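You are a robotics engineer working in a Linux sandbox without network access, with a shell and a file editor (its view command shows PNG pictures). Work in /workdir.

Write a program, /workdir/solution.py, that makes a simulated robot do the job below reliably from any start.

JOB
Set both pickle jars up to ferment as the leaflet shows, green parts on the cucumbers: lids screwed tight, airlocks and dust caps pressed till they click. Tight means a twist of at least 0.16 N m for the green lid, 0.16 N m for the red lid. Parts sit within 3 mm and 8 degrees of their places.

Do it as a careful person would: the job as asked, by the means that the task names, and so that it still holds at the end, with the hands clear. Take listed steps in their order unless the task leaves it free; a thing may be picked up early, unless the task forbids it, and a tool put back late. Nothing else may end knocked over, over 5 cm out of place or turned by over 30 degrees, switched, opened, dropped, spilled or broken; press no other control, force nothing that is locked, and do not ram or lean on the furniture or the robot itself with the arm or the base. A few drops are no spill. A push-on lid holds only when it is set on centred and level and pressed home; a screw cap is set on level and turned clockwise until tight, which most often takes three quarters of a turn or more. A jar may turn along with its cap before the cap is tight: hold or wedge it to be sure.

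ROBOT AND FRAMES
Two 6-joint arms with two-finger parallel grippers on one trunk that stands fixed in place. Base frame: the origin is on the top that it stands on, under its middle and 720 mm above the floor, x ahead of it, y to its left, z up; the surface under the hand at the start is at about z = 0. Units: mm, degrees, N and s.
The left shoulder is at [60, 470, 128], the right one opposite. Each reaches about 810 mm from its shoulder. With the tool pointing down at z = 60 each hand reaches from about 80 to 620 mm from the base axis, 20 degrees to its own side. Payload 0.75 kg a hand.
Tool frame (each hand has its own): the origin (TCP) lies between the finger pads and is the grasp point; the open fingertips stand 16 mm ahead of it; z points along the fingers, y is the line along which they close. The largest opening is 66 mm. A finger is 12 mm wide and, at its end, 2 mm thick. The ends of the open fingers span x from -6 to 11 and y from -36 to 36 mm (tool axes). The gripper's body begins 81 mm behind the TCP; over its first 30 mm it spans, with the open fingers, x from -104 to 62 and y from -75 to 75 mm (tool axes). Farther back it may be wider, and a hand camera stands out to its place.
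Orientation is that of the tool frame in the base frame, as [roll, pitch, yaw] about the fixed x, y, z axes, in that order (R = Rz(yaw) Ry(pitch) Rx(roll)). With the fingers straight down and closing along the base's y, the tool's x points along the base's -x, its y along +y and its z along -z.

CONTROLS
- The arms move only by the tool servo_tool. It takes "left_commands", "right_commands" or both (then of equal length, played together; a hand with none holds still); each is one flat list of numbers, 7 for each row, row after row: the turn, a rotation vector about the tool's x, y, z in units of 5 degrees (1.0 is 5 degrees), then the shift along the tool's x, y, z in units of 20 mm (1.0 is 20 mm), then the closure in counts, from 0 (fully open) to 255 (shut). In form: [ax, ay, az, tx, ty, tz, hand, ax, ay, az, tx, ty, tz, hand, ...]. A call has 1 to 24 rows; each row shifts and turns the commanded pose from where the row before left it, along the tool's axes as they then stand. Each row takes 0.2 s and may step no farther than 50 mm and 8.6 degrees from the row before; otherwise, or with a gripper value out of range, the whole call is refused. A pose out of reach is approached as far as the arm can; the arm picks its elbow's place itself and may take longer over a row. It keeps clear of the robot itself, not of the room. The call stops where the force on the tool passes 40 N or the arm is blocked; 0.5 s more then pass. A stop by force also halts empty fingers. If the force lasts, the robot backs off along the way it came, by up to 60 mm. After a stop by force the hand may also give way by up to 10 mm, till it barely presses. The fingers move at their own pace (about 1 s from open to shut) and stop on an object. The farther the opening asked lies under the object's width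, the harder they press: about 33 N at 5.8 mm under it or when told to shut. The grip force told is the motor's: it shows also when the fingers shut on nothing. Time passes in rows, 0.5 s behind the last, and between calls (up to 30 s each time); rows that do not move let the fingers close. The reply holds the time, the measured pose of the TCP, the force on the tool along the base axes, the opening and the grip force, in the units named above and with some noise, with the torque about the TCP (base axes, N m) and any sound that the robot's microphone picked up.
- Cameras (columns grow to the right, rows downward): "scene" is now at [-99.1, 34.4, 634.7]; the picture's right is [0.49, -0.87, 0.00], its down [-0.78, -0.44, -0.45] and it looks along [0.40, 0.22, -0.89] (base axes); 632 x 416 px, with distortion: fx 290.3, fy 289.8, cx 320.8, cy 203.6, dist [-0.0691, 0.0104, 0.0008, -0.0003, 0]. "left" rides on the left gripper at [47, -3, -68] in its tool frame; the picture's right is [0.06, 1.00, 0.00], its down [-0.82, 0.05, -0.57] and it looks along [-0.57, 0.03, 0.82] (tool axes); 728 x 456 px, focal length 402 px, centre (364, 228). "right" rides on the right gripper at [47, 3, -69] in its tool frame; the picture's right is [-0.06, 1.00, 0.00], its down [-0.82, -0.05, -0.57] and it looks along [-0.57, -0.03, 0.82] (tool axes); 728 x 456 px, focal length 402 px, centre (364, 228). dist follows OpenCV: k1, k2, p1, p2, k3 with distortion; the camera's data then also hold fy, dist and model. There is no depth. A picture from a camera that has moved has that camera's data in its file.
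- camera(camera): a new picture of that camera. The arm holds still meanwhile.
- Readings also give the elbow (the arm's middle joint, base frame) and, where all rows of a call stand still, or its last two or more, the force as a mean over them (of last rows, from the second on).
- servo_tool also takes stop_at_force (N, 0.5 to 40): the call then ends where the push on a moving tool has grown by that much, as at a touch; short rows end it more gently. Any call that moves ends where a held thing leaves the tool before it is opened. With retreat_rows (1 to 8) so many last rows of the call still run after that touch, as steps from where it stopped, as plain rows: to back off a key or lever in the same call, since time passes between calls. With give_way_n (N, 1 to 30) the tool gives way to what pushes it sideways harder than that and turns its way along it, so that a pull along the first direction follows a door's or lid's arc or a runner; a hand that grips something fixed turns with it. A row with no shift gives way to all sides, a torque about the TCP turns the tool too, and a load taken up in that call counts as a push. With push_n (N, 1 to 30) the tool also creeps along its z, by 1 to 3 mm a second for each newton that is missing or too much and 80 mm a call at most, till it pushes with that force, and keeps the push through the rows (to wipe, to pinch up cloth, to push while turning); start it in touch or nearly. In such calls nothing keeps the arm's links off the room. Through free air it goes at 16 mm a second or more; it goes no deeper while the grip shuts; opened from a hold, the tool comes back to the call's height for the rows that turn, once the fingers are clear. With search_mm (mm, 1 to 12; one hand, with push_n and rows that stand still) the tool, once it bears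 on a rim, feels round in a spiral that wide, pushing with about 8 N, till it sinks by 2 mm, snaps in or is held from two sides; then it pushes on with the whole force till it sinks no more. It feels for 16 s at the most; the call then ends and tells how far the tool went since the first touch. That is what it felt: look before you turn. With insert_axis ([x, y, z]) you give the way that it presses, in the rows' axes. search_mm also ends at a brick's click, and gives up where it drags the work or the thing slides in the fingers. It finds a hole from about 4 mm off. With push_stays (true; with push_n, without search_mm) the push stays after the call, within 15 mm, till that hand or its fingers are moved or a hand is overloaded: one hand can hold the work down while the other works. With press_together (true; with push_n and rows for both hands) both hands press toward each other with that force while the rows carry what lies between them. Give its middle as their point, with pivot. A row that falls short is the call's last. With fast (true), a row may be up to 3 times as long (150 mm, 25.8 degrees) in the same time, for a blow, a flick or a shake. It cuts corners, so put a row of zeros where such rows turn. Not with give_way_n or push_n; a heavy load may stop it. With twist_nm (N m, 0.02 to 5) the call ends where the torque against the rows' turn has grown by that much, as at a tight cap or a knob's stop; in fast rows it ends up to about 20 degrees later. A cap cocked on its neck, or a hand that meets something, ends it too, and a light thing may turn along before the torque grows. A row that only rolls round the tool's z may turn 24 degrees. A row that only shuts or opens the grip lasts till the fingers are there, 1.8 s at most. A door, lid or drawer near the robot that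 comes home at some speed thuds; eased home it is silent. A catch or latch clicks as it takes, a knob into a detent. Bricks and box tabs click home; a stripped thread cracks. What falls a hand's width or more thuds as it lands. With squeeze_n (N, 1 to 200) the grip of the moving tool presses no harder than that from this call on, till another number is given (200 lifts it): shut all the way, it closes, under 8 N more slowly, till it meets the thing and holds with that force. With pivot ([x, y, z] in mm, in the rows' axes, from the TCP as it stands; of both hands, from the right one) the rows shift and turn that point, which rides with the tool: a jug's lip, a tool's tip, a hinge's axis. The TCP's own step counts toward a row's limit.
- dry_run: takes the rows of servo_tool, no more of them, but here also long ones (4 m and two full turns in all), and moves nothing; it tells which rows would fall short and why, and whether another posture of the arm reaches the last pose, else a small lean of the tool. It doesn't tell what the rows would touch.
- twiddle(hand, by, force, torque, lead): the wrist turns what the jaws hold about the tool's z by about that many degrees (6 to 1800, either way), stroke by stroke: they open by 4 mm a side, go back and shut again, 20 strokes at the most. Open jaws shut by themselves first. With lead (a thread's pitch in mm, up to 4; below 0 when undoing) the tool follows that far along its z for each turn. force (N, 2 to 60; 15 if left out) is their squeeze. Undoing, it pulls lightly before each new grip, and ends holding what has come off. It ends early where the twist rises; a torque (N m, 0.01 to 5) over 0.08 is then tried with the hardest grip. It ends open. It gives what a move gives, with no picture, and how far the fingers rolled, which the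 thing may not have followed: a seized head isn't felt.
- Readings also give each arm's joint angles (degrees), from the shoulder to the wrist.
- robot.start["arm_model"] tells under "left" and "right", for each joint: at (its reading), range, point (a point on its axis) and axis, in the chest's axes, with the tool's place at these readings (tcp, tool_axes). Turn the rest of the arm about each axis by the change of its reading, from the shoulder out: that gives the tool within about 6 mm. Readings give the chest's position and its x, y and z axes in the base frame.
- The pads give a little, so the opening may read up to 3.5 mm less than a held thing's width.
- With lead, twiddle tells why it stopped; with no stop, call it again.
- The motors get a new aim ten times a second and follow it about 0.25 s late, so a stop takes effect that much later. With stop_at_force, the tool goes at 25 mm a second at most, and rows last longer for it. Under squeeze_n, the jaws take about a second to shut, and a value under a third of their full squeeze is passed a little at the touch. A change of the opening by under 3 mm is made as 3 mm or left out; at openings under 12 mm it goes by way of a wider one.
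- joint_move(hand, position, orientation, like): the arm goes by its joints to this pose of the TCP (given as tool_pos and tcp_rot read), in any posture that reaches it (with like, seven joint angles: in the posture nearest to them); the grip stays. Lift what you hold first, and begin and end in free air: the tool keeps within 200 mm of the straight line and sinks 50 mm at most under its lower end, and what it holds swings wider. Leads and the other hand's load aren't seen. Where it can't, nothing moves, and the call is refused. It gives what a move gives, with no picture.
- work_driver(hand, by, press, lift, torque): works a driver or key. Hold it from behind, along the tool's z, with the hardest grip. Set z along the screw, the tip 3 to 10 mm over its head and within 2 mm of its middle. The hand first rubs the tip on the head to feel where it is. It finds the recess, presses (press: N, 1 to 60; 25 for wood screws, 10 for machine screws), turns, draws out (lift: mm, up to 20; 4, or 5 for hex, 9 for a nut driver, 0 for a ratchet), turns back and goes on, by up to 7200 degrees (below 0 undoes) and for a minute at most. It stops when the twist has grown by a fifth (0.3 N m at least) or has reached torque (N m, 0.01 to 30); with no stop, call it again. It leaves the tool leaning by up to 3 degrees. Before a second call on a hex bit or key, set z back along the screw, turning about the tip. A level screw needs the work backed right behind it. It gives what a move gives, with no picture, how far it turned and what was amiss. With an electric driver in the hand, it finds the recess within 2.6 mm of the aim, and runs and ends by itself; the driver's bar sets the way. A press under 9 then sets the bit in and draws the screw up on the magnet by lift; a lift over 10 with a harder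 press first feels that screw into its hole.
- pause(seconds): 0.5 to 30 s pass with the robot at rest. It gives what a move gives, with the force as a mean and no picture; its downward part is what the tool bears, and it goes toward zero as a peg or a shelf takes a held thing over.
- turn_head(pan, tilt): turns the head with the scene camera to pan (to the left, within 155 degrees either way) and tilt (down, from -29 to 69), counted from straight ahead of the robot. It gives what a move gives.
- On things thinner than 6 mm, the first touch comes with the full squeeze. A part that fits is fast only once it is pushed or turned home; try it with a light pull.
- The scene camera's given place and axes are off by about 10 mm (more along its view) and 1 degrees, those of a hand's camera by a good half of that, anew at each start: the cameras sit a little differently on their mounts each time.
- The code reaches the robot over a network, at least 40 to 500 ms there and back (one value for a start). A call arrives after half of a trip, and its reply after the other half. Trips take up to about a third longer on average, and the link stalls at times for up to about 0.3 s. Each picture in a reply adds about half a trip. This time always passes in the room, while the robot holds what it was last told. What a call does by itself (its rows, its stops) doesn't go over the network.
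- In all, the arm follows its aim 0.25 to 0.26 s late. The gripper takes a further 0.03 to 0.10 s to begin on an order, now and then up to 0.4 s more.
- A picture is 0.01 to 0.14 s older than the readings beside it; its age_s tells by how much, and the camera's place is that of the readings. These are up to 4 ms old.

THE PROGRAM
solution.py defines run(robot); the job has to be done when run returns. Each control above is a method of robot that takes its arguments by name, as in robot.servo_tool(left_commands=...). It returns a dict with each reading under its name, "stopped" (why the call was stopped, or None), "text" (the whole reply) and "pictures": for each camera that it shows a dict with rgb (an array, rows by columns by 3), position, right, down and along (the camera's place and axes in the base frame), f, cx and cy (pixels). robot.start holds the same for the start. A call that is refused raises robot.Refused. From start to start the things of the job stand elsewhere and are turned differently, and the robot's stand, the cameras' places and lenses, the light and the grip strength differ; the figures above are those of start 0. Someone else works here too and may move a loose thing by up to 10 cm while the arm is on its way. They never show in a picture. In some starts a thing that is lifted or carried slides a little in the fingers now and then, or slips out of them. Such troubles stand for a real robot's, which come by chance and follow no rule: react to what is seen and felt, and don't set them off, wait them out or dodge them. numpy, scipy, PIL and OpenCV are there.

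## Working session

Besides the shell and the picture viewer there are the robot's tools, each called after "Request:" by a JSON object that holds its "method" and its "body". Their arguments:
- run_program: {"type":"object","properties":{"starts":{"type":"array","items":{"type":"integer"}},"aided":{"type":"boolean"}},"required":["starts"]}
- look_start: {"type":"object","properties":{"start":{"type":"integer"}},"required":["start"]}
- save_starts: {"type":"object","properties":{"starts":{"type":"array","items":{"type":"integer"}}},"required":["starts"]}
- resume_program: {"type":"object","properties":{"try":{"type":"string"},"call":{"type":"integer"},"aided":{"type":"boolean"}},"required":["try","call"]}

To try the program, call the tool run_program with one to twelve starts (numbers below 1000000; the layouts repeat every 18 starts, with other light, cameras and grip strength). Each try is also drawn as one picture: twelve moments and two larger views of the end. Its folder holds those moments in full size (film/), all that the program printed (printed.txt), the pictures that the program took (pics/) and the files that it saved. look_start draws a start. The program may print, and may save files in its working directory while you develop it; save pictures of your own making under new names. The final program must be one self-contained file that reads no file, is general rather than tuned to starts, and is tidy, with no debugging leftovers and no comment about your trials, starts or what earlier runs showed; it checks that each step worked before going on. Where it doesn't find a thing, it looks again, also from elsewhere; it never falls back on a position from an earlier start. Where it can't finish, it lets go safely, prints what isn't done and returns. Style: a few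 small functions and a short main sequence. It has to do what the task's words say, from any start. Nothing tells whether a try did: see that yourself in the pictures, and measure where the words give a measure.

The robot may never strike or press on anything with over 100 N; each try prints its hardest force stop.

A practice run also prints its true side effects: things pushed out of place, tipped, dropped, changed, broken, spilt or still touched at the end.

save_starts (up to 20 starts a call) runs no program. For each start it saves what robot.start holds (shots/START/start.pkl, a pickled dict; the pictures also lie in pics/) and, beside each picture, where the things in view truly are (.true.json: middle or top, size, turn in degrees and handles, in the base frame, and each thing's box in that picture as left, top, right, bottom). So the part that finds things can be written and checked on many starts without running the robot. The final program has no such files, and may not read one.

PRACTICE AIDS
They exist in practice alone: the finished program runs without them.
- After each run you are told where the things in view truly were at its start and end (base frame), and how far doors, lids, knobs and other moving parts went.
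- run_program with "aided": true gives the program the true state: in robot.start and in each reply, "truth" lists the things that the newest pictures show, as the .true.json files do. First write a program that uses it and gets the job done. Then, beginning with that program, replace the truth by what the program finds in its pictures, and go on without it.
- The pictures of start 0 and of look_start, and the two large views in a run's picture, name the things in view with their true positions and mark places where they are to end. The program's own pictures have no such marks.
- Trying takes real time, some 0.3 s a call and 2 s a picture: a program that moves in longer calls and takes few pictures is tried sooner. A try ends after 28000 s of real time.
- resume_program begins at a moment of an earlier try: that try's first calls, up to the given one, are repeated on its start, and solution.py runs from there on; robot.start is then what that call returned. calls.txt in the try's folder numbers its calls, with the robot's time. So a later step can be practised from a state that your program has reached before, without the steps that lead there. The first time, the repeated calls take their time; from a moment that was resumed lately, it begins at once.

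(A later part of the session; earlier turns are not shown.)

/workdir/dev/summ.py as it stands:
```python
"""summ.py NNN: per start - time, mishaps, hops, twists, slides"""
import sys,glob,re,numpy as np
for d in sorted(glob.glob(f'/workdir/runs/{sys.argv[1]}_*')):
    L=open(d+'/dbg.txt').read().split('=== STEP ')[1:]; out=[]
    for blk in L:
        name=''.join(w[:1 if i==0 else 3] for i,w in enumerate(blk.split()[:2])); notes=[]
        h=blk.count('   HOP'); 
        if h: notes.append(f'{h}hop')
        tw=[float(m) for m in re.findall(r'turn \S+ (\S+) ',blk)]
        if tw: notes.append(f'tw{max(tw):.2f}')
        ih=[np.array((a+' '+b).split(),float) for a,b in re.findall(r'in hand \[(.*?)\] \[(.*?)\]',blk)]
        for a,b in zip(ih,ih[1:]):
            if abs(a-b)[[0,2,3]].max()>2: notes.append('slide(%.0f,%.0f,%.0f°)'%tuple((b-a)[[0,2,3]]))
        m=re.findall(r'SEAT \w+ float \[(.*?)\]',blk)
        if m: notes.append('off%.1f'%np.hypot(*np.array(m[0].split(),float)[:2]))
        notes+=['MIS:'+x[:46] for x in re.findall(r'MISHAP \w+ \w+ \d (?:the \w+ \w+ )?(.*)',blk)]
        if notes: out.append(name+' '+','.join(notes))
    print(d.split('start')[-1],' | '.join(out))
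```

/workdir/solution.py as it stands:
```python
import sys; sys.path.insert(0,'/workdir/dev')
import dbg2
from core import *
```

```bash
cd /workdir; sed -n 760,1075p dev/core.py; cat dev/build.py; cat dev/dbg2.py
```

```text
def place_of(bench, part, height):
    """The pose of a part that high above the foot of its base."""
    side = {"green": POCKET_Y, "red": -POCKET_Y}[part.colour] if part.kind == "jar" else 0
    return base_of(bench, part).pose @ frame((0, side, height))


def hover(bench, pose, height, turn=0):
    """Brings the empty hand over a place, upright and facing away from the shoulder but for the turn."""
    bench.go(pointing(carry(pose, (0, 0, height)), bench.arm.bearing(pose[:3, 3]) + turn))


def pick(bench, part, attempt):
    arm, spec = bench.arm, PARTS[part.kind]

    def grasp(heading, lean):
        rise = spec.grip + 5 * abs(np.sin(np.radians(lean))) * (part.kind != "float")
        return pointing(carry(part.pose, (0, 0, rise)), heading + turn_of(part.pose)[2], lean) @ frame(-TIP)

    facing = arm.bearing(part.pose[:3, 3]) - turn_of(part.pose)[2] + 50 * attempt * (-1) ** attempt
    options = [(abs(lean) + abs(wrap(heading - facing)) / 15, grasp(heading, lean))
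               for heading in range(0, 360, 90 if part.kind == "jar" else 15) for lean in LEANS]
    grip = inv(part.pose) @ bench.choose(options, 70, [part])
    bench.go(raised(part.pose @ grip, 50))
    log("PICK", part.name, "tool", turn_of(part.pose @ grip @ inv(pointing((0, 0, 0), 0))).round(), "room", bench.clearance(part.pose @ grip, [part]).round())  # DEBUG
    bench.see(part)
    arm.settle(raised(part.pose @ grip, part.top - spec.grip + 6), 1.2, TIP)
    arm.move(part.pose @ grip, 8)
    arm.settle(part.pose @ grip, 0.6, TIP)
    arm.grip(0)
    bench.held, bench.in_hand, bench.taken_at = part, inv(arm.pose) @ part.pose, part.pose
    log("  gripped", arm.opening, arm.reply["left_grip_force"], gap(arm.pose @ frame(TIP), part.pose @ grip @ frame(TIP)).round(1))  # DEBUG
    arm.move(raised(part.pose @ grip, 30), 8)
    bench.see_held()


def lower(arm, goal, tip, start, end):
    """Steps the tool down from start to end, in mm above the goal. Gives the height at which it met something."""
    free_push = -np.inf
    for step, height in enumerate(np.linspace(start, end, int((start - end) / 1.9) + 2)[1:]):
        arm.move(raised(goal, height), 4, rest=2)
        reached = gap(arm.pose @ frame(tip), goal @ frame(tip))[2]
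        log("     h", height.round(1), gap(arm.pose @ frame(tip), goal @ frame(tip))[:3].round(1), arm.push)  # DEBUG
        if step < 2:
            free_push = max(free_push, arm.push)
        elif arm.push > free_push + 4 and reached > height + 0.3 or reached > height + 4.5:
            return reached
    return None


def aim_at(bench, part, turn):
    """Looks at the held part and past it, and gives the tool's pose that seats it, and whether its base showed."""
    base, picture = base_of(bench, part), bench.see_held()
    before = base.pose
    seen = base.kind == "airlock" and bench.measure(base, [picture], shifts(3, 0.5), LEVEL) > MATCH
    log("   around", [(t.kind, round(float(matched(picture, t.edges(picture.pose[:3, 3], [part]), inv(picture.pose) @ t.pose)), 2)) for t in (bench.stand, base)])  # DEBUG
    show(bench, picture, [base], "past")  # DEBUG
    base.pose = base.pose if seen else before
    return place_of(bench, part, PARTS[part.kind].seat) @ turn @ inv(bench.in_hand), seen


def insert(bench, part):
    """Carries the held part to its base and lowers it in; where it meets the rim, tries again close by."""
    arm, spec = bench.arm, PARTS[part.kind]
    seat, depth = place_of(bench, part, spec.seat), spec.entry - spec.seat
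    facing = arm.bearing(seat[:3, 3])
    options = []
    for turn in range(0, 360, 90 if part.kind == "jar" else 10):
        pose = seat @ frame(turn=(0, 0, turn))
        tool = pose @ inv(bench.in_hand)
        heading = np.degrees(np.arctan2(-tool[0, 1], tool[1, 1]))
        options.append((abs(turn_of(pose @ inv(part.pose))[2] if part.kind == "jar" else wrap(heading - facing)) / 10, tool))
    stack = [bench.stand] + [other for other in bench.placed if other.colour == part.colour]
    goal = bench.choose(options, depth + 20, stack)
    turn = inv(seat) @ goal @ bench.in_hand
    bench.go(raised(goal, depth + 16))
    for hop in range(16):
        hop_shift = frame(0.55 * np.sqrt(hop) * np.array([np.cos(2.4 * hop), np.sin(2.4 * hop), 0]))
        goal, tip = hop_shift @ aim_at(bench, part, turn)[0], bench.in_hand[:3, 3]
        tipped = goal @ frame(tip, (0, -7 * (part.kind == "cap"), 0)) @ frame(-tip)
        arm.settle(raised(tipped, depth + 7), 0.6, tip)
        if part.kind == "float":
            end = depth + 1.5 - carry(inv(bench.in_hand), TIP + [(-5, 0, 0), (5, 0, 0)])[:, 2].min()
            met = lower(arm, goal, tip, depth + 7, end)
            if met is None or met < end + 4:
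                goal, seen = aim_at(bench, part, turn)
                if not seen:
                    raise Failed("the airlock is not where it should be")
                arm.settle(raised(goal, end if met is None else met + 1), 0.4, bench.in_hand[:3, 3])
                return
        else:
            met = lower(arm, tipped, tip, depth + 7, -7)
            if met is None:
                raise Failed(f"the {part.name} meets nothing at its place")
            if met < min(depth / 2, 4):
                if part.kind == "cap":
                    arm.move(frame(gap(arm.pose @ frame(tip), goal @ frame(tip))[:3] * (1, 1, 0)) @ goal, 2, rest=2)
                    log("     levelled", gap(arm.pose @ frame(tip), goal @ frame(tip)).round(1), arm.push)  # DEBUG
                return
        log("   HOP", hop, met)  # DEBUG
        arm.move(raised(goal, depth + 14), 6)
    raise Failed(f"the {part.name} does not go in")


def let_go(bench, width, rise=45):
    """Opens the fingers a little, draws them up and opens them fully."""
    arm = bench.arm
    if bench.held:
        bench.held.pose = frame((arm.pose @ bench.in_hand)[:3, 3], (0, 0, turn_of(arm.pose @ bench.in_hand)[2]))
    pose, bench.held = arm.pose, None
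    arm.move(raised(pose, 0.5), 4)
    arm.grip(width)
    arm.move(raised(pose, min(rise, arm.headroom(pose))), 8)
    arm.anchor()
    arm.grip(66)


def sits(bench, part, height):
    """Looks, if need be from two sides, whether the part sits that high on its base."""
    place, before = place_of(bench, part, height), part.pose
    for turn in (0, 50):
        hover(bench, place, part.top + 55, turn)
        part.pose = place
        if bench.sees(part, 1.5) and norm(gap(part.pose, place)[:3]) < 5:
            log("  SEAT", part.name, gap(part.pose, place).round(1)); truth(bench.last, part)  # DEBUG
            return True
        part.pose = before
    return False


def press(arm, most):
    """Pushes down harder and harder, from where the tool stands. Tells whether something clicked."""
    pose = arm.pose
    for force in np.arange(6, most + 1, 2):
        if arm.clicked or arm.pose[2, 3] < pose[2, 3] - 4:
            break
        arm.move(pose, 2, rest=3, force=force)
        log("     press", force, gap(arm.pose, pose)[:3].round(1), arm.push)  # DEBUG
    return arm.clicked


def click_home(bench, part):
    """Presses a part home with the shut fingertips, unless it has clicked already."""
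    arm, spec = bench.arm, PARTS[part.kind]
    if arm.clicked:
        return
    hover(bench, part.pose, part.top + 55)
    bench.see(part, 3)
    goal = pointing(carry(part.pose, (0, 0, spec.face[0])), arm.bearing(part.pose[:3, 3])) @ frame(-TIP)
    start = part.top - spec.face[0] + 7
    arm.grip(0)
    arm.move(raised(goal, start + 6), 12)
    arm.settle(raised(goal, start), 0.6, TIP)
    clicked = lower(arm, goal, TIP, start, -6) is not None and press(arm, 36)
    let_go(bench, 0)
    if not clicked:
        raise Failed(f"the {part.name} does not click")


def screw(bench, lid):
    """Turns the lid clockwise, stroke by stroke, until it takes well over the twist that is asked for."""
    arm, twists, firm = bench.arm, [], 0
    for _ in range(4):
        def grasp():
            return pointing(carry(lid.pose, (0, 0, PARTS["lid"].grip + TIP[2] + 1)), arm.bearing(lid.pose[:3, 3]) + 160)

        bench.go(raised(grasp(), 45))
        before = lid.pose  # DEBUG
        bench.see(lid, 4.5)
        log('   HALFDIFF', (gap(lid.pose, before)[:3] @ arm.pose[:3, :2] / 2).round(2))  # DEBUG
        arm.settle(raised(grasp(), 20), 1)
        arm.move(grasp(), 6)
        arm.settle(grasp(), 0.6)
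        arm.grip(0)
        if abs(arm.opening - PARTS["lid"].width) > 4:
            raise Failed(f"the {lid.name} is not in the fingers")
        goal, twist = grasp(), 0
        while arm.angles[5] > arm.limits[5, 0] + 20 and firm < 4 and twist < 2 * TIGHT:
            goal = goal @ frame(turn=(0, 0, np.interp(twist, (0.3 * TIGHT, 1.3 * TIGHT), (8, 2.5))))
            goal[2, 3] = arm.pose[2, 3] - (2 if twist > TIGHT / 2 else 0.5)
            arm.move(goal, rest=2)
            twists.append(arm.twist)
            twist = arm.twist - np.median(twists[:20])
            firm += twist > 1.5 * TIGHT
            log("     turn", arm.angles[5].round(), round(twist, 2), arm.twist, gap(arm.pose, grasp())[:3].round(1), arm.push)  # DEBUG
        lid.pose = raised(lid.pose, arm.pose[2, 3] - grasp()[2, 3])
        let_go(bench, 66)
        if firm >= 4 or twist >= 2 * TIGHT:
            return
    raise Failed(f"the {lid.name} does not get tight")


def bring(bench, part, attempt):
    """Takes a loose part and sets it on its base."""
    spec = PARTS[part.kind]
    if part.pose is None:
        raise Failed(f"the {part.name} is not to be seen")
    hover(bench, place_of(bench, part, spec.entry), 130 if part.kind == "jar" else 55)
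    bench.see(base_of(bench, part), 1.5 * (part.kind != "jar"))
    pick(bench, part, attempt)
    bench.arm.sounds = ""
    insert(bench, part)
    if part.kind == "airlock":
        press(bench.arm, 24)
    let_go(bench, bench.arm.opening + 7)


def recover(bench):
    """Gets the hand free and empty, setting a held part back where it was taken from."""
    arm = bench.arm
    if bench.held and arm.holds:
        arm.move(raised(arm.pose, min(25, arm.headroom(arm.pose))), 6)
        margin = 12
        try:
            bench.see_held()
        except Failed:
            margin = 35
    if bench.held and arm.holds:
        poses = [bench.taken_at @ frame(turn=(0, 0, turn)) @ inv(bench.in_hand) for turn in range(0, 360, 15)]
        goal = bench.choose([(norm(turn_of(pose @ inv(arm.pose))) / 10, pose) for pose in poses], margin + 10)
        bench.go(raised(goal, margin + 5))
        arm.settle(raised(goal, margin), 0.6, bench.in_hand[:3, 3])
        lower(arm, goal, bench.in_hand[:3, 3], margin, -10)
    let_go(bench, arm.opening + 7)


def fit_part(bench, part):
    """Does one step of the leaflet for one jar, with fresh looks and new tries after a mishap. Tells whether it worked."""
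    spec = PARTS[part.kind]
    for attempt in range(5):
        try:
            if attempt:
                recover(bench)
                bench.survey()
            if part not in bench.placed:
                if not attempt or part.pose is not None:
                    bring(bench, part, attempt)
                if not sits(bench, part, spec.seat):
                    raise Failed(f"the {part.name} does not sit on its place")
                bench.placed.append(part)
            if part.kind in FINISH:
                FINISH[part.kind](bench, part)
                if not sits(bench, part, spec.home):
                    raise Failed(f"the {part.name} is not home")
            return True
        except (Failed, bench.robot.Refused) as mishap:
            print(f"{part.name}, try {attempt + 1}: {mishap}")
            log("MISHAP", part.name, attempt, mishap, bench.arm.reply["time_s"], bench.arm.opening)  # DEBUG
            scene(bench)  # DEBUG
    recover(bench)
    return False


FINISH = dict(lid=screw, airlock=click_home, cap=click_home)


def look_around(bench):
    """Finds the stand, calibrates the hand's camera on it and finds the parts; failing that, looks from elsewhere."""
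    robot, start = bench.robot, bench.arm.pose
    scene = robot.start["pictures"]["scene"]
    for pan, tilt in HEAD_TURNS:
        try:
            bench.find_stand(Picture(scene))
            pictures = bench.calibrate()
            bench.read_labels(pictures)
            return bench.survey(pictures)
        except Failed as mishap:
            reason = mishap
            log("MISHAP look", reason)  # DEBUG
            bench.arm.offsets, bench.arm.mount = np.zeros(6), bench.arm.read_mount
            bench.arm.travel(start, 0)
            robot.turn_head(pan=pan, tilt=tilt)
            scene = robot.camera(camera="scene")["pictures"]["scene"]
    raise reason


def withdraw(bench):
    """Leaves the hand empty and clear of everything."""
    if bench.held or bench.arm.closure:
        recover(bench)
    hover(bench, bench.board.pose @ frame((-60, 0, 0)), 330)


def run(robot):
    bench, done = Bench(robot), []
    try:
        look_around(bench)
        for part in bench.parts:
            save(bench, part.name)  # DEBUG
            if all(other in done for other in bench.parts[bench.parts.index(part) % 2:bench.parts.index(part):2]):
                done += [part] * fit_part(bench, part)
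        withdraw(bench)
    except (Failed, robot.Refused) as mishap:
        print("Stopped:", mishap)
    left = [part.name for part in bench.parts if part not in done]
    print("Not done: " + ", ".join(left) if left else "Both jars are set up.")


def log(*a):  # DEBUG
    with open("dbg.txt", "a") as f:  # DEBUG
        print(*a, file=f)  # DEBUG


def show(b, pic, things, tag):  # DEBUG
    import dbg2; dbg2.show(b, pic, things, tag)  # DEBUG
def truth(pic, part):  # DEBUG
    import dbg2; dbg2.truth(pic, part)  # DEBUG
def save(b, name):  # DEBUG
    import dbg2; dbg2.save(b, name)  # DEBUG
def lagfile(*a):  # DEBUG
    with open("lag.txt", "a") as f: print(*np.round(np.concatenate(a), 3), file=f)  # DEBUG
def scene(b):  # DEBUG
    import dbg2; dbg2.scene(b)  # DEBUG
"""build.py debug|final : writes /workdir/solution.py"""
import sys,re
src=open('/workdir/dev/core.py').read()
if sys.argv[1]=='final':
    src=''.join(l for l in src.splitlines(True) if not l.rstrip().endswith('# DEBUG')).rstrip()+'\n'
    src=re.sub(r'\n{4,}','\n\n\n',src)
else:
    src="import sys; sys.path.insert(0,'/workdir/dev')\nimport dbg2\nfrom core import *\n"
open('/workdir/solution.py','w').write(src)
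import numpy as np, cv2, pickle
from numpy.linalg import inv
np.set_printoptions(suppress=True, linewidth=200, precision=2)
def log(*a):
    with open("dbg.txt","a") as f: print(*a,file=f)
cnt=[0]
def show(b,pic,things,tag=''):
    cnt[0]+=1
    im=pic.rgb[...,::-1].copy()
    for t in things:
        if t.pose is None: continue
        E=t.edges(pic.pose[:3,3],[b.held])
        if not len(E): continue
        for u in pic.project(E,inv(pic.pose)@t.pose)[0]:
            if abs(u).max()<1500: cv2.circle(im,tuple(np.round(u*16).astype(int)),12,(255,60,0),-1,cv2.LINE_AA,4)
    cv2.imwrite(f'ov{cnt[0]:03d}_{things[0].name}_{tag}.jpg'.replace(' ','_'),im)
def truth(pic,part):
    tr=getattr(pic,'truth',None)
    if not tr: return
    tr=tr['things'] if isinstance(tr,dict) else tr
    log('    TRUTH',[(t['name'].split()[-1],t['centre'],t['yaw'],t['tilt']) for t in tr if 'yaw' in t and np.hypot(*(np.array(t['centre'][:2])-part.pose[:2,3]))<30])
def save(b,name):
    b.last=None; r=b.robot; rep=b.arm.reply; b.robot=b.arm.robot=b.arm.reply=None
    pickle.dump(b,open(f'state_{name}.pkl'.replace(' ','_'),'wb')); b.robot=b.arm.robot=r; b.arm.reply=rep
    log('=== STEP',name,'time',rep['time_s'])
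def scene(b):
    r=b.robot.camera(camera='scene'); cnt[0]+=1
    cv2.imwrite(f'ov{cnt[0]:03d}_scene.jpg',r['pictures']['scene']['rgb'][...,::-1])
    tr=r.get('truth')
    if tr:
        tr=tr['things'] if isinstance(tr,dict) else tr
        log('    SCENE',[(t['name'],[int(v) for v in t['centre']],t.get('tilt')) for t in tr if 'yaw' in t])
```

```bash
cd /workdir; sed -i "s|re.findall(r'turn \\\\S+ (\\\\S+) ',blk)|re.findall(r'^     turn \\\\S+ (\\\\S+) ',blk,re.M)|" dev/summ.py; grep -n "turn" dev/summ.py; python dev/summ.py 023; python dev/build.py debug; cat solution.py; cp dev/core.py dev/core_025.py
```

```text
9:        tw=[float(m) for m in re.findall(r'^     turn \S+ (\S+) ',blk,re.M)]
100 rwei slide(-1,2,12°) | glid tw0.60 | rlid 1hop,tw0.53 | gair slide(-2,-3,4°) | gflo slide(-0,2,-2°),off1.8 | rflo slide(0,-0,-2°),off0.9
101 glid tw0.42 | rlid tw0.62 | gflo off1.4 | rflo off0.3 | rcap 1hop
102 gwei slide(-0,3,-9°) | rwei slide(-1,3,12°) | glid tw0.83 | rlid tw0.38 | gflo slide(-1,2,-3°),off3.7 | rflo off1.9
103 glid 1hop,tw0.41 | rlid tw0.41 | gflo slide(-0,2,-2°),off2.3 | rflo off0.2 | gcap 12hop,slide(3,0,0°),slide(-5,-0,4°),MIS:does not go in 1015.0
104 rjar MIS:is not where it should be 120.6 | rwei slide(-1,5,-10°) | glid 2hop,tw0.77 | rlid 1hop,tw0.35 | gflo slide(-1,4,-6°),off2.1 | rflo off1.3
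105 gjar slide(-3,-0,3°),MIS:stopped in row 6 (left hand): the held thing l | gwei slide(-1,8,-5°) | glid tw0.40 | rlid 7hop,tw0.46 | gflo slide(-1,3,-2°),off2.1 | rflo off1.6
import sys; sys.path.insert(0,'/workdir/dev')
import dbg2
from core import *
```

Request:
{"method": "run_program", "body": {"starts": [105,120,130,131,132,133,134,135,136,137,138,139], "aided": true}}

```text
start 105: the program ran to its end; ended at 1204 s after 869 calls; force stops 0; side effects: none; picture: runs/025_start105/film.png
truly, at the start (base frame, mm): cucumber jar middle [320.0, 365.0, 65.0], turned -90.0 degrees; pickle weight middle [225.0, 255.0, 24.0], turned -90.0 degrees; airlock float middle [220.0, 503.0, 29.0], turned -90.0 degrees; onion jar middle [320.0, 5.0, 65.0], turned -90.0 degrees; pickle weight middle [225.0, 115.0, 24.0], turned -90.0 degrees; airlock float middle [220.0, -133.0, 29.0], turned -90.0 degrees; green lid middle [226.0, 345.0, 24.0], turned -90.0 degrees; green airlock middle [295.0, 460.0, 51.0], turned -90.0 degrees; green dust cap middle [220.0, 433.0, 18.0], turned -90.0 degrees; red lid middle [226.0, 25.0, 24.0], turned -90.0 degrees; red airlock middle [295.0, -90.0, 51.0], turned -90.0 degrees; red dust cap middle [220.0, -63.0, 18.0], turned -90.0 degrees; teal gym shorts middle [409.0, -324.0, 34.0], its own corners (two of the hem, then the upper outer ends) [[363.0, -314.0, 1.0], [372.0, -443.0, 1.0], [476.0, -442.0, 5.0], [502.0, -294.0, 2.0]], the middle of its top edge [429.0, -400.0, 1.0], 18% lying open; pickling leaflet middle [574.0, 416.0, 133.0], turned -98.0 degrees; jar stand middle [330.0, 185.0, 27.0], turned -90.0 degrees; pickling board middle [300.0, 185.0, 11.0], turned -90.0 degrees
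truly, at the end (base frame, mm): cucumber jar middle [332.0, 241.0, 75.0], turned -93.0 degrees; onion jar middle [332.0, 131.0, 75.0], turned -93.0 degrees; green lid middle [332.0, 241.0, 126.0], turned 106.0 degrees; green airlock middle [332.0, 241.0, 166.0], turned -128.0 degrees; green dust cap middle [332.0, 241.0, 203.0], turned -110.0 degrees; red lid middle [332.0, 131.0, 126.0], turned -172.0 degrees; red airlock middle [332.0, 131.0, 166.0], turned -81.0 degrees; red dust cap middle [332.0, 131.0, 203.0], turned -69.0 degrees; teal gym shorts middle [409.0, -324.0, 34.0], its own corners (two of the hem, then the upper outer ends) [[363.0, -314.0, 1.0], [372.0, -443.0, 1.0], [476.0, -442.0, 5.0], [502.0, -294.0, 2.0]], the middle of its top edge [429.0, -400.0, 1.0], 18% lying open; jar stand middle [332.0, 186.0, 27.0], turned -91.0 degrees; pickling board middle [300.0, 185.0, 11.0], turned -90.0 degrees
green jar, try 1: the green jar is not where it should be
Both jars are set up.

start 120: the program ran to its end; ended at 1037 s after 831 calls; force stops 0; side effects: none; picture: runs/025_start120/film.png
truly, at the start (base frame, mm): cucumber jar middle [320.0, 365.0, 65.0], turned -90.0 degrees; pickle weight middle [225.0, 255.0, 24.0], turned -90.0 degrees; airlock float middle [220.0, 503.0, 29.0], turned -90.0 degrees; onion jar middle [320.0, 5.0, 65.0], turned -90.0 degrees; pickle weight middle [225.0, 115.0, 24.0], turned -90.0 degrees; airlock float middle [220.0, -133.0, 29.0], turned -90.0 degrees; green lid middle [226.0, 345.0, 24.0], turned -90.0 degrees; green airlock middle [295.0, 460.0, 51.0], turned -90.0 degrees; green dust cap middle [220.0, 433.0, 18.0], turned -90.0 degrees; red lid middle [226.0, 25.0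, 24.0], turned -90.0 degrees; red airlock middle [295.0, -90.0, 51.0], turned -90.0 degrees; red dust cap middle [220.0, -63.0, 18.0], turned -90.0 degrees; teal gym shorts middle [409.0, -324.0, 34.0], its own corners (two of the hem, then the upper outer ends) [[363.0, -314.0, 1.0], [372.0, -443.0, 1.0], [476.0, -442.0, 5.0], [502.0, -294.0, 2.0]], the middle of its top edge [429.0, -400.0, 1.0], 18% lying open; pickling leaflet middle [578.0, 414.0, 133.0], turned -97.0 degrees; jar stand middle [330.0, 185.0, 27.0], turned -90.0 degrees; pickling board middle [300.0, 185.0, 11.0], turned -90.0 degrees
truly, at the end (base frame, mm): cucumber jar middle [331.0, 241.0, 75.0], turned -93.0 degrees; airlock float middle [331.0, 242.0, 182.0], turned -139.0 degrees; onion jar middle [329.0, 131.0, 75.0], turned -93.0 degrees; airlock float middle [329.0, 133.0, 182.0], turned -68.0 degrees; green lid middle [331.0, 241.0, 126.0], turned 132.0 degrees; green airlock middle [331.0, 241.0, 166.0], turned -130.0 degrees; green dust cap middle [331.0, 241.0, 203.0], turned -112.0 degrees; red lid middle [329.0, 131.0, 126.0], turned -161.0 degrees; red airlock middle [329.0, 131.0, 166.0], turned -79.0 degrees; red dust cap middle [329.0, 131.0, 203.0], turned -68.0 degrees; teal gym shorts middle [409.0, -324.0, 34.0], its own corners (two of the hem, then the upper outer ends) [[363.0, -314.0, 1.0], [372.0, -443.0, 1.0], [476.0, -442.0, 5.0], [502.0, -294.0, 2.0]], the middle of its top edge [429.0, -400.0, 1.0], 18% lying open; jar stand middle [330.0, 186.0, 27.0], turned -91.0 degrees; pickling board middle [300.0, 185.0, 11.0], turned -90.0 degrees
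Both jars are set up.

start 130: the program ran to its end; ended at 1130 s after 830 calls; force stops 0; side effects: none; picture: runs/025_start130/film.png
truly, at the start (base frame, mm): cucumber jar middle [320.0, 365.0, 65.0], turned -90.0 degrees; pickle weight middle [225.0, 255.0, 24.0], turned -90.0 degrees; airlock float middle [220.0, 503.0, 29.0], turned -90.0 degrees; onion jar middle [320.0, 5.0, 65.0], turned -90.0 degrees; pickle weight middle [225.0, 115.0, 24.0], turned -90.0 degrees; airlock float middle [220.0, -133.0, 29.0], turned -90.0 degrees; green lid middle [226.0, 345.0, 24.0], turned -90.0 degrees; green airlock middle [295.0, 460.0, 51.0], turned -90.0 degrees; green dust cap middle [220.0, 433.0, 18.0], turned -90.0 degrees; red lid middle [226.0, 25.0, 24.0], turned -90.0 degrees; red airlock middle [295.0, -90.0, 51.0], turned -90.0 degrees; red dust cap middle [220.0, -63.0, 18.0], turned -90.0 degrees; teal gym shorts middle [409.0, -324.0, 34.0], its own corners (two of the hem, then the upper outer ends) [[363.0, -314.0, 1.0], [372.0, -443.0, 1.0], [476.0, -442.0, 5.0], [502.0, -294.0, 2.0]], the middle of its top edge [429.0, -400.0, 1.0], 18% lying open; jar stand middle [330.0, 185.0, 27.0], turned -90.0 degrees; pickling board middle [300.0, 185.0, 11.0], turned -90.0 degrees; pickling leaflet middle [550.0, 494.0, 133.0], turned -85.0 degrees
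truly, at the end (base frame, mm): cucumber jar middle [331.0, 240.0, 75.0], turned -93.0 degrees; airlock float middle [330.0, 239.0, 182.0], turned -150.0 degrees; onion jar middle [330.0, 130.0, 75.0], turned -93.0 degrees; airlock float middle [330.0, 132.0, 182.0], turned -70.0 degrees; green lid middle [331.0, 240.0, 126.0], turned 116.0 degrees; green airlock middle [331.0, 240.0, 166.0], turned -131.0 degrees; green dust cap middle [331.0, 240.0, 203.0], turned -121.0 degrees; red lid middle [330.0, 130.0, 126.0], turned -162.0 degrees; red airlock middle [330.0, 130.0, 166.0], turned -70.0 degrees; red dust cap middle [330.0, 130.0, 203.0], turned -69.0 degrees; teal gym shorts middle [409.0, -324.0, 34.0], its own corners (two of the hem, then the upper outer ends) [[363.0, -314.0, 1.0], [372.0, -443.0, 1.0], [476.0, -442.0, 5.0], [502.0, -294.0, 2.0]], the middle of its top edge [429.0, -400.0, 1.0], 18% lying open; jar stand middle [330.0, 185.0, 27.0], turned -91.0 degrees; pickling board middle [300.0, 185.0, 11.0], turned -90.0 degrees
Both jars are set up.

start 131: the program ran to its end; ended at 1270 s after 911 calls; force stops 0; side effects: none; picture: runs/025_start131/film.png
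truly, at the start (base frame, mm): cucumber jar middle [320.0, 365.0, 65.0], turned -90.0 degrees; pickle weight middle [225.0, 255.0, 24.0], turned -90.0 degrees; airlock float middle [220.0, 503.0, 29.0], turned -90.0 degrees; onion jar middle [320.0, 5.0, 65.0], turned -90.0 degrees; pickle weight middle [225.0, 115.0, 24.0], turned -90.0 degrees; airlock float middle [220.0, -133.0, 29.0], turned -90.0 degrees; green lid middle [226.0, 345.0, 24.0], turned -90.0 degrees; green airlock middle [295.0, 460.0, 51.0], turned -90.0 degrees; green dust cap middle [220.0, 433.0, 18.0], turned -90.0 degrees; red lid middle [226.0, 25.0, 24.0], turned -90.0 degrees; red airlock middle [295.0, -90.0, 51.0], turned -90.0 degrees; red dust cap middle [220.0, -63.0, 18.0], turned -90.0 degrees; teal gym shorts middle [409.0, -324.0, 34.0], its own corners (two of the hem, then the upper outer ends) [[363.0, -314.0, 1.0], [372.0, -443.0, 1.0], [476.0, -442.0, 5.0], [502.0, -294.0, 2.0]], the middle of its top edge [429.0, -400.0, 1.0], 18% lying open; pickling leaflet middle [602.0, 459.0, 133.0], turned -87.0 degrees; jar stand middle [330.0, 185.0, 27.0], turned -90.0 degrees; pickling board middle [300.0, 185.0, 11.0], turned -90.0 degrees
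truly, at the end (base frame, mm): cucumber jar middle [332.0, 240.0, 75.0], turned -94.0 degrees; airlock float middle [333.0, 240.0, 182.0], turned -148.0 degrees; onion jar middle [330.0, 130.0, 75.0], turned -94.0 degrees; airlock float middle [331.0, 130.0, 182.0], turned -69.0 degrees; green lid middle [332.0, 240.0, 126.0], turned 117.0 degrees; green airlock middle [332.0, 240.0, 166.0], turned -129.0 degrees; green dust cap middle [332.0, 240.0, 203.0], turned -120.0 degrees; red lid middle [330.0, 130.0, 126.0], turned -164.0 degrees; red airlock middle [330.0, 130.0, 166.0], turned -92.0 degrees; red dust cap middle [330.0, 130.0, 203.0], turned -70.0 degrees; teal gym shorts middle [409.0, -324.0, 34.0], its own corners (two of the hem, then the upper outer ends) [[363.0, -314.0, 1.0], [372.0, -443.0, 1.0], [476.0, -442.0, 5.0], [502.0, -294.0, 2.0]], the middle of its top edge [429.0, -400.0, 1.0], 18% lying open; jar stand middle [331.0, 185.0, 27.0], turned -91.0 degrees; pickling board middle [300.0, 185.0, 11.0], turned -90.0 degrees
red jar, try 1: the red jar is not where it should be
Both jars are set up.

start 132: the program ran to its end; ended at 1160 s after 947 calls; force stops 0; side effects: none; picture: runs/025_start132/film.png
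truly, at the start (base frame, mm): cucumber jar middle [320.0, 365.0, 65.0], turned -90.0 degrees; pickle weight middle [225.0, 255.0, 24.0], turned -90.0 degrees; airlock float middle [220.0, 503.0, 29.0], turned -90.0 degrees; onion jar middle [320.0, 5.0, 65.0], turned -90.0 degrees; pickle weight middle [225.0, 115.0, 24.0], turned -90.0 degrees; airlock float middle [220.0, -133.0, 29.0], turned -90.0 degrees; green lid middle [226.0, 345.0, 24.0], turned -90.0 degrees; green airlock middle [295.0, 460.0, 51.0], turned -90.0 degrees; green dust cap middle [220.0, 433.0, 18.0], turned -90.0 degrees; red lid middle [226.0, 25.0, 24.0], turned -90.0 degrees; red airlock middle [295.0, -90.0, 51.0], turned -90.0 degrees; red dust cap middle [220.0, -63.0, 18.0], turned -90.0 degrees; teal gym shorts middle [409.0, -324.0, 34.0], its own corners (two of the hem, then the upper outer ends) [[363.0, -314.0, 1.0], [372.0, -443.0, 1.0], [476.0, -442.0, 5.0], [502.0, -294.0, 2.0]], the middle of its top edge [429.0, -400.0, 1.0], 18% lying open; pickling leaflet middle [579.0, 485.0, 133.0], turned -86.0 degrees; jar stand middle [330.0, 185.0, 27.0], turned -90.0 degrees; pickling board middle [300.0, 185.0, 11.0], turned -90.0 degrees
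truly, at the end (base frame, mm): cucumber jar middle [331.0, 239.0, 75.0], turned -93.0 degrees; airlock float middle [330.0, 238.0, 182.0], turned -139.0 degrees; onion jar middle [330.0, 129.0, 75.0], turned -93.0 degrees; airlock float middle [300.0, -19.0, 23.0], turned -75.0 degrees; green lid middle [331.0, 239.0, 126.0], turned 127.0 degrees; green airlock middle [331.0, 239.0, 166.0], turned -129.0 degrees; green dust cap middle [331.0, 239.0, 203.0], turned -112.0 degrees; red lid middle [330.0, 129.0, 126.0], turned -157.0 degrees; red airlock middle [330.0, 129.0, 166.0], turned -79.0 degrees; red dust cap middle [220.0, -63.0, 18.0], turned -90.0 degrees; teal gym shorts middle [409.0, -324.0, 34.0], its own corners (two of the hem, then the upper outer ends) [[363.0, -314.0, 1.0], [372.0, -443.0, 1.0], [476.0, -442.0, 5.0], [502.0, -294.0, 2.0]], the middle of its top edge [429.0, -400.0, 1.0], 18% lying open; jar stand middle [330.0, 184.0, 27.0], turned -91.0 degrees; pickling board middle [300.0, 185.0, 11.0], turned -90.0 degrees
red float, try 1: stopped in row 22 (left hand): the held thing left the tool; the commanded pose is now the measured one
red float, try 2: the red float does not sit on its place
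red float, try 3: the red float does not sit on its place
red float, try 4: the red float does not sit on its place
red float, try 5: the red float does not sit on its place
Not done: red float, red cap

start 133: the program ran to its end; ended at 1326 s after 848 calls; force stops 0; side effects: none; picture: runs/025_start133/film.png
truly, at the start (base frame, mm): cucumber jar middle [320.0, 365.0, 65.0], turned -90.0 degrees; pickle weight middle [225.0, 255.0, 24.0], turned -90.0 degrees; airlock float middle [220.0, 503.0, 29.0], turned -90.0 degrees; onion jar middle [320.0, 5.0, 65.0], turned -90.0 degrees; pickle weight middle [225.0, 115.0, 24.0], turned -90.0 degrees; airlock float middle [220.0, -133.0, 29.0], turned -90.0 degrees; green lid middle [226.0, 345.0, 24.0], turned -90.0 degrees; green airlock middle [295.0, 460.0, 51.0], turned -90.0 degrees; green dust cap middle [220.0, 433.0, 18.0], turned -90.0 degrees; red lid middle [226.0, 25.0, 24.0], turned -90.0 degrees; red airlock middle [295.0, -90.0, 51.0], turned -90.0 degrees; red dust cap middle [220.0, -63.0, 18.0], turned -90.0 degrees; teal gym shorts middle [409.0, -324.0, 34.0], its own corners (two of the hem, then the upper outer ends) [[363.0, -314.0, 1.0], [372.0, -443.0, 1.0], [476.0, -442.0, 5.0], [502.0, -294.0, 2.0]], the middle of its top edge [429.0, -400.0, 1.0], 18% lying open; pickling leaflet middle [540.0, 509.0, 133.0], turned -92.0 degrees; jar stand middle [330.0, 185.0, 27.0], turned -90.0 degrees; pickling board middle [300.0, 185.0, 11.0], turned -90.0 degrees
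truly, at the end (base frame, mm): cucumber jar middle [332.0, 239.0, 75.0], turned -93.0 degrees; airlock float middle [330.0, 239.0, 182.0], turned -148.0 degrees; onion jar middle [330.0, 130.0, 75.0], turned -93.0 degrees; airlock float middle [331.0, 130.0, 182.0], turned -68.0 degrees; green lid middle [332.0, 239.0, 126.0], turned 119.0 degrees; green airlock middle [332.0, 239.0, 166.0], turned -129.0 degrees; green dust cap middle [332.0, 239.0, 203.0], turned -120.0 degrees; red lid middle [330.0, 130.0, 126.0], turned -162.0 degrees; red airlock middle [330.0, 130.0, 166.0], turned -80.0 degrees; red dust cap middle [330.0, 130.0, 203.0], turned -65.0 degrees; teal gym shorts middle [409.0, -324.0, 34.0], its own corners (two of the hem, then the upper outer ends) [[363.0, -314.0, 1.0], [372.0, -443.0, 1.0], [476.0, -442.0, 5.0], [502.0, -294.0, 2.0]], the middle of its top edge [429.0, -400.0, 1.0], 18% lying open; jar stand middle [331.0, 184.0, 27.0], turned -91.0 degrees; pickling board middle [300.0, 185.0, 11.0], turned -90.0 degrees
Both jars are set up.

start 134: the program ran to its end; ended at 1090 s after 882 calls; force stops 0; side effects: none; picture: runs/025_start134/film.png
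truly, at the start (base frame, mm): cucumber jar middle [320.0, 365.0, 65.0], turned -90.0 degrees; pickle weight middle [225.0, 255.0, 24.0], turned -90.0 degrees; airlock float middle [220.0, 503.0, 29.0], turned -90.0 degrees; onion jar middle [320.0, 5.0, 65.0], turned -90.0 degrees; pickle weight middle [225.0, 115.0, 24.0], turned -90.0 degrees; airlock float middle [220.0, -133.0, 29.0], turned -90.0 degrees; green lid middle [226.0, 345.0, 24.0], turned -90.0 degrees; green airlock middle [295.0, 460.0, 51.0], turned -90.0 degrees; green dust cap middle [220.0, 433.0, 18.0], turned -90.0 degrees; red lid middle [226.0, 25.0, 24.0], turned -90.0 degrees; red airlock middle [295.0, -90.0, 51.0], turned -90.0 degrees; red dust cap middle [220.0, -63.0, 18.0], turned -90.0 degrees; teal gym shorts middle [409.0, -324.0, 34.0], its own corners (two of the hem, then the upper outer ends) [[363.0, -314.0, 1.0], [372.0, -443.0, 1.0], [476.0, -442.0, 5.0], [502.0, -294.0, 2.0]], the middle of its top edge [429.0, -400.0, 1.0], 18% lying open; jar stand middle [330.0, 185.0, 27.0], turned -90.0 degrees; pickling leaflet middle [576.0, 518.0, 133.0], turned -92.0 degrees; pickling board middle [300.0, 185.0, 11.0], turned -90.0 degrees
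truly, at the end (base frame, mm): cucumber jar middle [328.0, 241.0, 75.0], turned -93.0 degrees; airlock float middle [179.0, 506.0, 17.0], turned -104.0 degrees; onion jar middle [328.0, 131.0, 75.0], turned -93.0 degrees; airlock float middle [328.0, 132.0, 182.0], turned -70.0 degrees; green lid middle [328.0, 241.0, 126.0], turned 111.0 degrees; green airlock middle [328.0, 241.0, 166.0], turned -131.0 degrees; green dust cap middle [220.0, 433.0, 18.0], turned -90.0 degrees; red lid middle [328.0, 131.0, 126.0], turned 163.0 degrees; red airlock middle [328.0, 131.0, 166.0], turned -81.0 degrees; red dust cap middle [328.0, 131.0, 203.0], turned -70.0 degrees; teal gym shorts middle [409.0, -324.0, 34.0], its own corners (two of the hem, then the upper outer ends) [[363.0, -314.0, 1.0], [372.0, -443.0, 1.0], [476.0, -442.0, 5.0], [502.0, -294.0, 2.0]], the middle of its top edge [429.0, -400.0, 1.0], 18% lying open; jar stand middle [328.0, 186.0, 27.0], turned -90.0 degrees; pickling board middle [300.0, 185.0, 11.0], turned -90.0 degrees
green float, try 1: stopped in row 6 (left hand): the held thing left the tool; the commanded pose is now the measured one
green float, try 2: stopped in row 7 (left hand): the held thing left the tool; the commanded pose is now the measured one
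green float, try 3: a pose is out of reach
green float, try 4: stopped in row 5 (left hand): the held thing left the tool; the commanded pose is now the measured one
green float, try 5: a pose is out of reach
Not done: green float, green cap

start 135: the program ran to its end; ended at 1059 s after 849 calls; force stops 0; side effects: none; picture: runs/025_start135/film.png
truly, at the start (base frame, mm): cucumber jar middle [320.0, 365.0, 65.0], turned -90.0 degrees; pickle weight middle [225.0, 255.0, 24.0], turned -90.0 degrees; airlock float middle [220.0, 503.0, 29.0], turned -90.0 degrees; onion jar middle [320.0, 5.0, 65.0], turned -90.0 degrees; pickle weight middle [225.0, 115.0, 24.0], turned -90.0 degrees; airlock float middle [220.0, -133.0, 29.0], turned -90.0 degrees; green lid middle [226.0, 345.0, 24.0], turned -90.0 degrees; green airlock middle [295.0, 460.0, 51.0], turned -90.0 degrees; green dust cap middle [220.0, 433.0, 18.0], turned -90.0 degrees; red lid middle [226.0, 25.0, 24.0], turned -90.0 degrees; red airlock middle [295.0, -90.0, 51.0], turned -90.0 degrees; red dust cap middle [220.0, -63.0, 18.0], turned -90.0 degrees; teal gym shorts middle [409.0, -324.0, 34.0], its own corners (two of the hem, then the upper outer ends) [[363.0, -314.0, 1.0], [372.0, -443.0, 1.0], [476.0, -442.0, 5.0], [502.0, -294.0, 2.0]], the middle of its top edge [429.0, -400.0, 1.0], 18% lying open; pickling leaflet middle [547.0, 462.0, 133.0], turned -96.0 degrees; jar stand middle [330.0, 185.0, 27.0], turned -90.0 degrees; pickling board middle [300.0, 185.0, 11.0], turned -90.0 degrees
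truly, at the end (base frame, mm): cucumber jar middle [330.0, 241.0, 75.0], turned -93.0 degrees; airlock float middle [330.0, 241.0, 182.0], turned -138.0 degrees; onion jar middle [329.0, 131.0, 75.0], turned -93.0 degrees; airlock float middle [331.0, 130.0, 182.0], turned -65.0 degrees; green lid middle [330.0, 241.0, 126.0], turned 114.0 degrees; green airlock middle [330.0, 241.0, 166.0], turned -129.0 degrees; green dust cap middle [330.0, 241.0, 203.0], turned -113.0 degrees; red lid middle [329.0, 131.0, 126.0], turned -159.0 degrees; red airlock middle [329.0, 131.0, 166.0], turned -79.0 degrees; red dust cap middle [329.0, 131.0, 203.0], turned -67.0 degrees; teal gym shorts middle [409.0, -324.0, 34.0], its own corners (two of the hem, then the upper outer ends) [[363.0, -314.0, 1.0], [372.0, -443.0, 1.0], [476.0, -442.0, 5.0], [502.0, -294.0, 2.0]], the middle of its top edge [429.0, -400.0, 1.0], 18% lying open; jar stand middle [330.0, 186.0, 27.0], turned -90.0 degrees; pickling board middle [300.0, 185.0, 11.0], turned -90.0 degrees
Both jars are set up.

start 136: the program ran to its end; ended at 1242 s after 865 calls; force stops 0; side effects: none; picture: runs/025_start136/film.png
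truly, at the start (base frame, mm): cucumber jar middle [320.0, 365.0, 65.0], turned -90.0 degrees; pickle weight middle [225.0, 255.0, 24.0], turned -90.0 degrees; airlock float middle [220.0, 503.0, 29.0], turned -90.0 degrees; onion jar middle [320.0, 5.0, 65.0], turned -90.0 degrees; pickle weight middle [225.0, 115.0, 24.0], turned -90.0 degrees; airlock float middle [220.0, -133.0, 29.0], turned -90.0 degrees; green lid middle [226.0, 345.0, 24.0], turned -90.0 degrees; green airlock middle [295.0, 460.0, 51.0], turned -90.0 degrees; green dust cap middle [220.0, 433.0, 18.0], turned -90.0 degrees; red lid middle [226.0, 25.0, 24.0], turned -90.0 degrees; red airlock middle [295.0, -90.0, 51.0], turned -90.0 degrees; red dust cap middle [220.0, -63.0, 18.0], turned -90.0 degrees; teal gym shorts middle [409.0, -324.0, 34.0], its own corners (two of the hem, then the upper outer ends) [[363.0, -314.0, 1.0], [372.0, -443.0, 1.0], [476.0, -442.0, 5.0], [502.0, -294.0, 2.0]], the middle of its top edge [429.0, -400.0, 1.0], 18% lying open; jar stand middle [330.0, 185.0, 27.0], turned -90.0 degrees; pickling board middle [300.0, 185.0, 11.0], turned -90.0 degrees; pickling leaflet middle [608.0, 414.0, 133.0], turned -89.0 degrees
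truly, at the end (base frame, mm): cucumber jar middle [330.0, 242.0, 75.0], turned -94.0 degrees; airlock float middle [328.0, 242.0, 182.0], turned -139.0 degrees; onion jar middle [328.0, 132.0, 75.0], turned -94.0 degrees; airlock float middle [328.0, 132.0, 182.0], turned -64.0 degrees; green lid middle [330.0, 242.0, 126.0], turned 104.0 degrees; green airlock middle [330.0, 242.0, 166.0], turned -130.0 degrees; green dust cap middle [330.0, 242.0, 203.0], turned -112.0 degrees; red lid middle [328.0, 132.0, 126.0], turned -162.0 degrees; red airlock middle [328.0, 132.0, 166.0], turned -79.0 degrees; red dust cap middle [328.0, 132.0, 203.0], turned -70.0 degrees; teal gym shorts middle [409.0, -324.0, 34.0], its own corners (two of the hem, then the upper outer ends) [[363.0, -314.0, 1.0], [372.0, -443.0, 1.0], [476.0, -442.0, 5.0], [502.0, -294.0, 2.0]], the middle of its top edge [429.0, -400.0, 1.0], 18% lying open; jar stand middle [329.0, 187.0, 27.0], turned -91.0 degrees; pickling board middle [300.0, 185.0, 11.0], turned -90.0 degrees
red float, try 1: the red float is not in the fingers
Both jars are set up.

start 137: the program ran to its end; ended at 1216 s after 843 calls; force stops 0; side effects: none; picture: runs/025_start137/film.png
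truly, at the start (base frame, mm): cucumber jar middle [320.0, 365.0, 65.0], turned -90.0 degrees; pickle weight middle [225.0, 255.0, 24.0], turned -90.0 degrees; airlock float middle [220.0, 503.0, 29.0], turned -90.0 degrees; onion jar middle [320.0, 5.0, 65.0], turned -90.0 degrees; pickle weight middle [225.0, 115.0, 24.0], turned -90.0 degrees; airlock float middle [220.0, -133.0, 29.0], turned -90.0 degrees; green lid middle [226.0, 345.0, 24.0], turned -90.0 degrees; green airlock middle [295.0, 460.0, 51.0], turned -90.0 degrees; green dust cap middle [220.0, 433.0, 18.0], turned -90.0 degrees; red lid middle [226.0, 25.0, 24.0], turned -90.0 degrees; red airlock middle [295.0, -90.0, 51.0], turned -90.0 degrees; red dust cap middle [220.0, -63.0, 18.0], turned -90.0 degrees; teal gym shorts middle [409.0, -324.0, 34.0], its own corners (two of the hem, then the upper outer ends) [[363.0, -314.0, 1.0], [372.0, -443.0, 1.0], [476.0, -442.0, 5.0], [502.0, -294.0, 2.0]], the middle of its top edge [429.0, -400.0, 1.0], 18% lying open; jar stand middle [330.0, 185.0, 27.0], turned -90.0 degrees; pickling board middle [300.0, 185.0, 11.0], turned -90.0 degrees; pickling leaflet middle [594.0, 427.0, 133.0], turned -82.0 degrees
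truly, at the end (base frame, mm): cucumber jar middle [330.0, 241.0, 75.0], turned -93.0 degrees; airlock float middle [329.0, 240.0, 182.0], turned -148.0 degrees; onion jar middle [329.0, 131.0, 75.0], turned -93.0 degrees; airlock float middle [328.0, 129.0, 182.0], turned -68.0 degrees; green lid middle [330.0, 241.0, 126.0], turned 104.0 degrees; green airlock middle [330.0, 241.0, 166.0], turned -128.0 degrees; green dust cap middle [330.0, 241.0, 203.0], turned -120.0 degrees; red lid middle [329.0, 131.0, 126.0], turned -159.0 degrees; red airlock middle [329.0, 131.0, 166.0], turned -79.0 degrees; red dust cap middle [329.0, 131.0, 203.0], turned -68.0 degrees; teal gym shorts middle [409.0, -324.0, 34.0], its own corners (two of the hem, then the upper outer ends) [[363.0, -314.0, 1.0], [372.0, -443.0, 1.0], [476.0, -442.0, 5.0], [502.0, -294.0, 2.0]], the middle of its top edge [429.0, -400.0, 1.0], 18% lying open; jar stand middle [329.0, 186.0, 27.0], turned -91.0 degrees; pickling board middle [300.0, 185.0, 11.0], turned -90.0 degrees
red jar, try 1: the red jar is not where it should be
Both jars are set up.

start 138: the program ran to its end; ended at 1022 s after 834 calls; force stops 0; side effects: none; picture: runs/025_start138/film.png
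truly, at the start (base frame, mm): cucumber jar middle [320.0, 365.0, 65.0], turned -90.0 degrees; pickle weight middle [225.0, 255.0, 24.0], turned -90.0 degrees; airlock float middle [220.0, 503.0, 29.0], turned -90.0 degrees; onion jar middle [320.0, 5.0, 65.0], turned -90.0 degrees; pickle weight middle [225.0, 115.0, 24.0], turned -90.0 degrees; airlock float middle [220.0, -133.0, 29.0], turned -90.0 degrees; green lid middle [226.0, 345.0, 24.0], turned -90.0 degrees; green airlock middle [295.0, 460.0, 51.0], turned -90.0 degrees; green dust cap middle [220.0, 433.0, 18.0], turned -90.0 degrees; red lid middle [226.0, 25.0, 24.0], turned -90.0 degrees; red airlock middle [295.0, -90.0, 51.0], turned -90.0 degrees; red dust cap middle [220.0, -63.0, 18.0], turned -90.0 degrees; teal gym shorts middle [409.0, -324.0, 34.0], its own corners (two of the hem, then the upper outer ends) [[363.0, -314.0, 1.0], [372.0, -443.0, 1.0], [476.0, -442.0, 5.0], [502.0, -294.0, 2.0]], the middle of its top edge [429.0, -400.0, 1.0], 18% lying open; pickling leaflet middle [578.0, 414.0, 133.0], turned -97.0 degrees; jar stand middle [330.0, 185.0, 27.0], turned -90.0 degrees; pickling board middle [300.0, 185.0, 11.0], turned -90.0 degrees
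truly, at the end (base frame, mm): cucumber jar middle [333.0, 241.0, 75.0], turned -93.0 degrees; airlock float middle [333.0, 241.0, 182.0], turned -137.0 degrees; onion jar middle [331.0, 131.0, 75.0], turned -93.0 degrees; airlock float middle [331.0, 132.0, 182.0], turned -67.0 degrees; green lid middle [333.0, 241.0, 126.0], turned 120.0 degrees; green airlock middle [333.0, 241.0, 166.0], turned -128.0 degrees; green dust cap middle [333.0, 241.0, 203.0], turned -110.0 degrees; red lid middle [331.0, 131.0, 126.0], turned -160.0 degrees; red airlock middle [331.0, 131.0, 166.0], turned -79.0 degrees; red dust cap middle [331.0, 131.0, 203.0], turned -69.0 degrees; teal gym shorts middle [409.0, -324.0, 34.0], its own corners (two of the hem, then the upper outer ends) [[363.0, -314.0, 1.0], [372.0, -443.0, 1.0], [476.0, -442.0, 5.0], [502.0, -294.0, 2.0]], the middle of its top edge [429.0, -400.0, 1.0], 18% lying open; jar stand middle [332.0, 185.0, 27.0], turned -91.0 degrees; pickling board middle [300.0, 185.0, 11.0], turned -90.0 degrees
Both jars are set up.

start 139: the program ran to its end; ended at 1086 s after 853 calls; force stops 0; side effects: none; picture: runs/025_start139/film.png
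truly, at the start (base frame, mm): cucumber jar middle [320.0, 365.0, 65.0], turned -90.0 degrees; pickle weight middle [225.0, 255.0, 24.0], turned -90.0 degrees; airlock float middle [220.0, 503.0, 29.0], turned -90.0 degrees; onion jar middle [320.0, 5.0, 65.0], turned -90.0 degrees; pickle weight middle [225.0, 115.0, 24.0], turned -90.0 degrees; airlock float middle [220.0, -133.0, 29.0], turned -90.0 degrees; green lid middle [226.0, 345.0, 24.0], turned -90.0 degrees; green airlock middle [295.0, 460.0, 51.0], turned -90.0 degrees; green dust cap middle [220.0, 433.0, 18.0], turned -90.0 degrees; red lid middle [226.0, 25.0, 24.0], turned -90.0 degrees; red airlock middle [295.0, -90.0, 51.0], turned -90.0 degrees; red dust cap middle [220.0, -63.0, 18.0], turned -90.0 degrees; teal gym shorts middle [409.0, -324.0, 34.0], its own corners (two of the hem, then the upper outer ends) [[363.0, -314.0, 1.0], [372.0, -443.0, 1.0], [476.0, -442.0, 5.0], [502.0, -294.0, 2.0]], the middle of its top edge [429.0, -400.0, 1.0], 18% lying open; pickling leaflet middle [561.0, 464.0, 133.0], turned -85.0 degrees; jar stand middle [330.0, 185.0, 27.0], turned -90.0 degrees; pickling board middle [300.0, 185.0, 11.0], turned -90.0 degrees
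truly, at the end (base frame, mm): cucumber jar middle [329.0, 242.0, 75.0], turned -94.0 degrees; airlock float middle [330.0, 242.0, 182.0], turned -138.0 degrees; onion jar middle [328.0, 132.0, 75.0], turned -93.0 degrees; airlock float middle [329.0, 131.0, 182.0], turned -69.0 degrees; green lid middle [329.0, 242.0, 126.0], turned 126.0 degrees; green airlock middle [329.0, 242.0, 166.0], turned -129.0 degrees; green dust cap middle [329.0, 242.0, 203.0], turned -120.0 degrees; red lid middle [328.0, 132.0, 126.0], turned -176.0 degrees; red airlock middle [328.0, 132.0, 166.0], turned -79.0 degrees; red dust cap middle [328.0, 132.0, 203.0], turned -69.0 degrees; teal gym shorts middle [409.0, -324.0, 34.0], its own corners (two of the hem, then the upper outer ends) [[363.0, -314.0, 1.0], [372.0, -443.0, 1.0], [476.0, -442.0, 5.0], [502.0, -294.0, 2.0]], the middle of its top edge [429.0, -400.0, 1.0], 18% lying open; jar stand middle [329.0, 187.0, 27.0], turned -91.0 degrees; pickling board middle [300.0, 185.0, 11.0], turned -90.0 degrees
green jar, try 1: the green jar is not where it should be
Both jars are set up.
```

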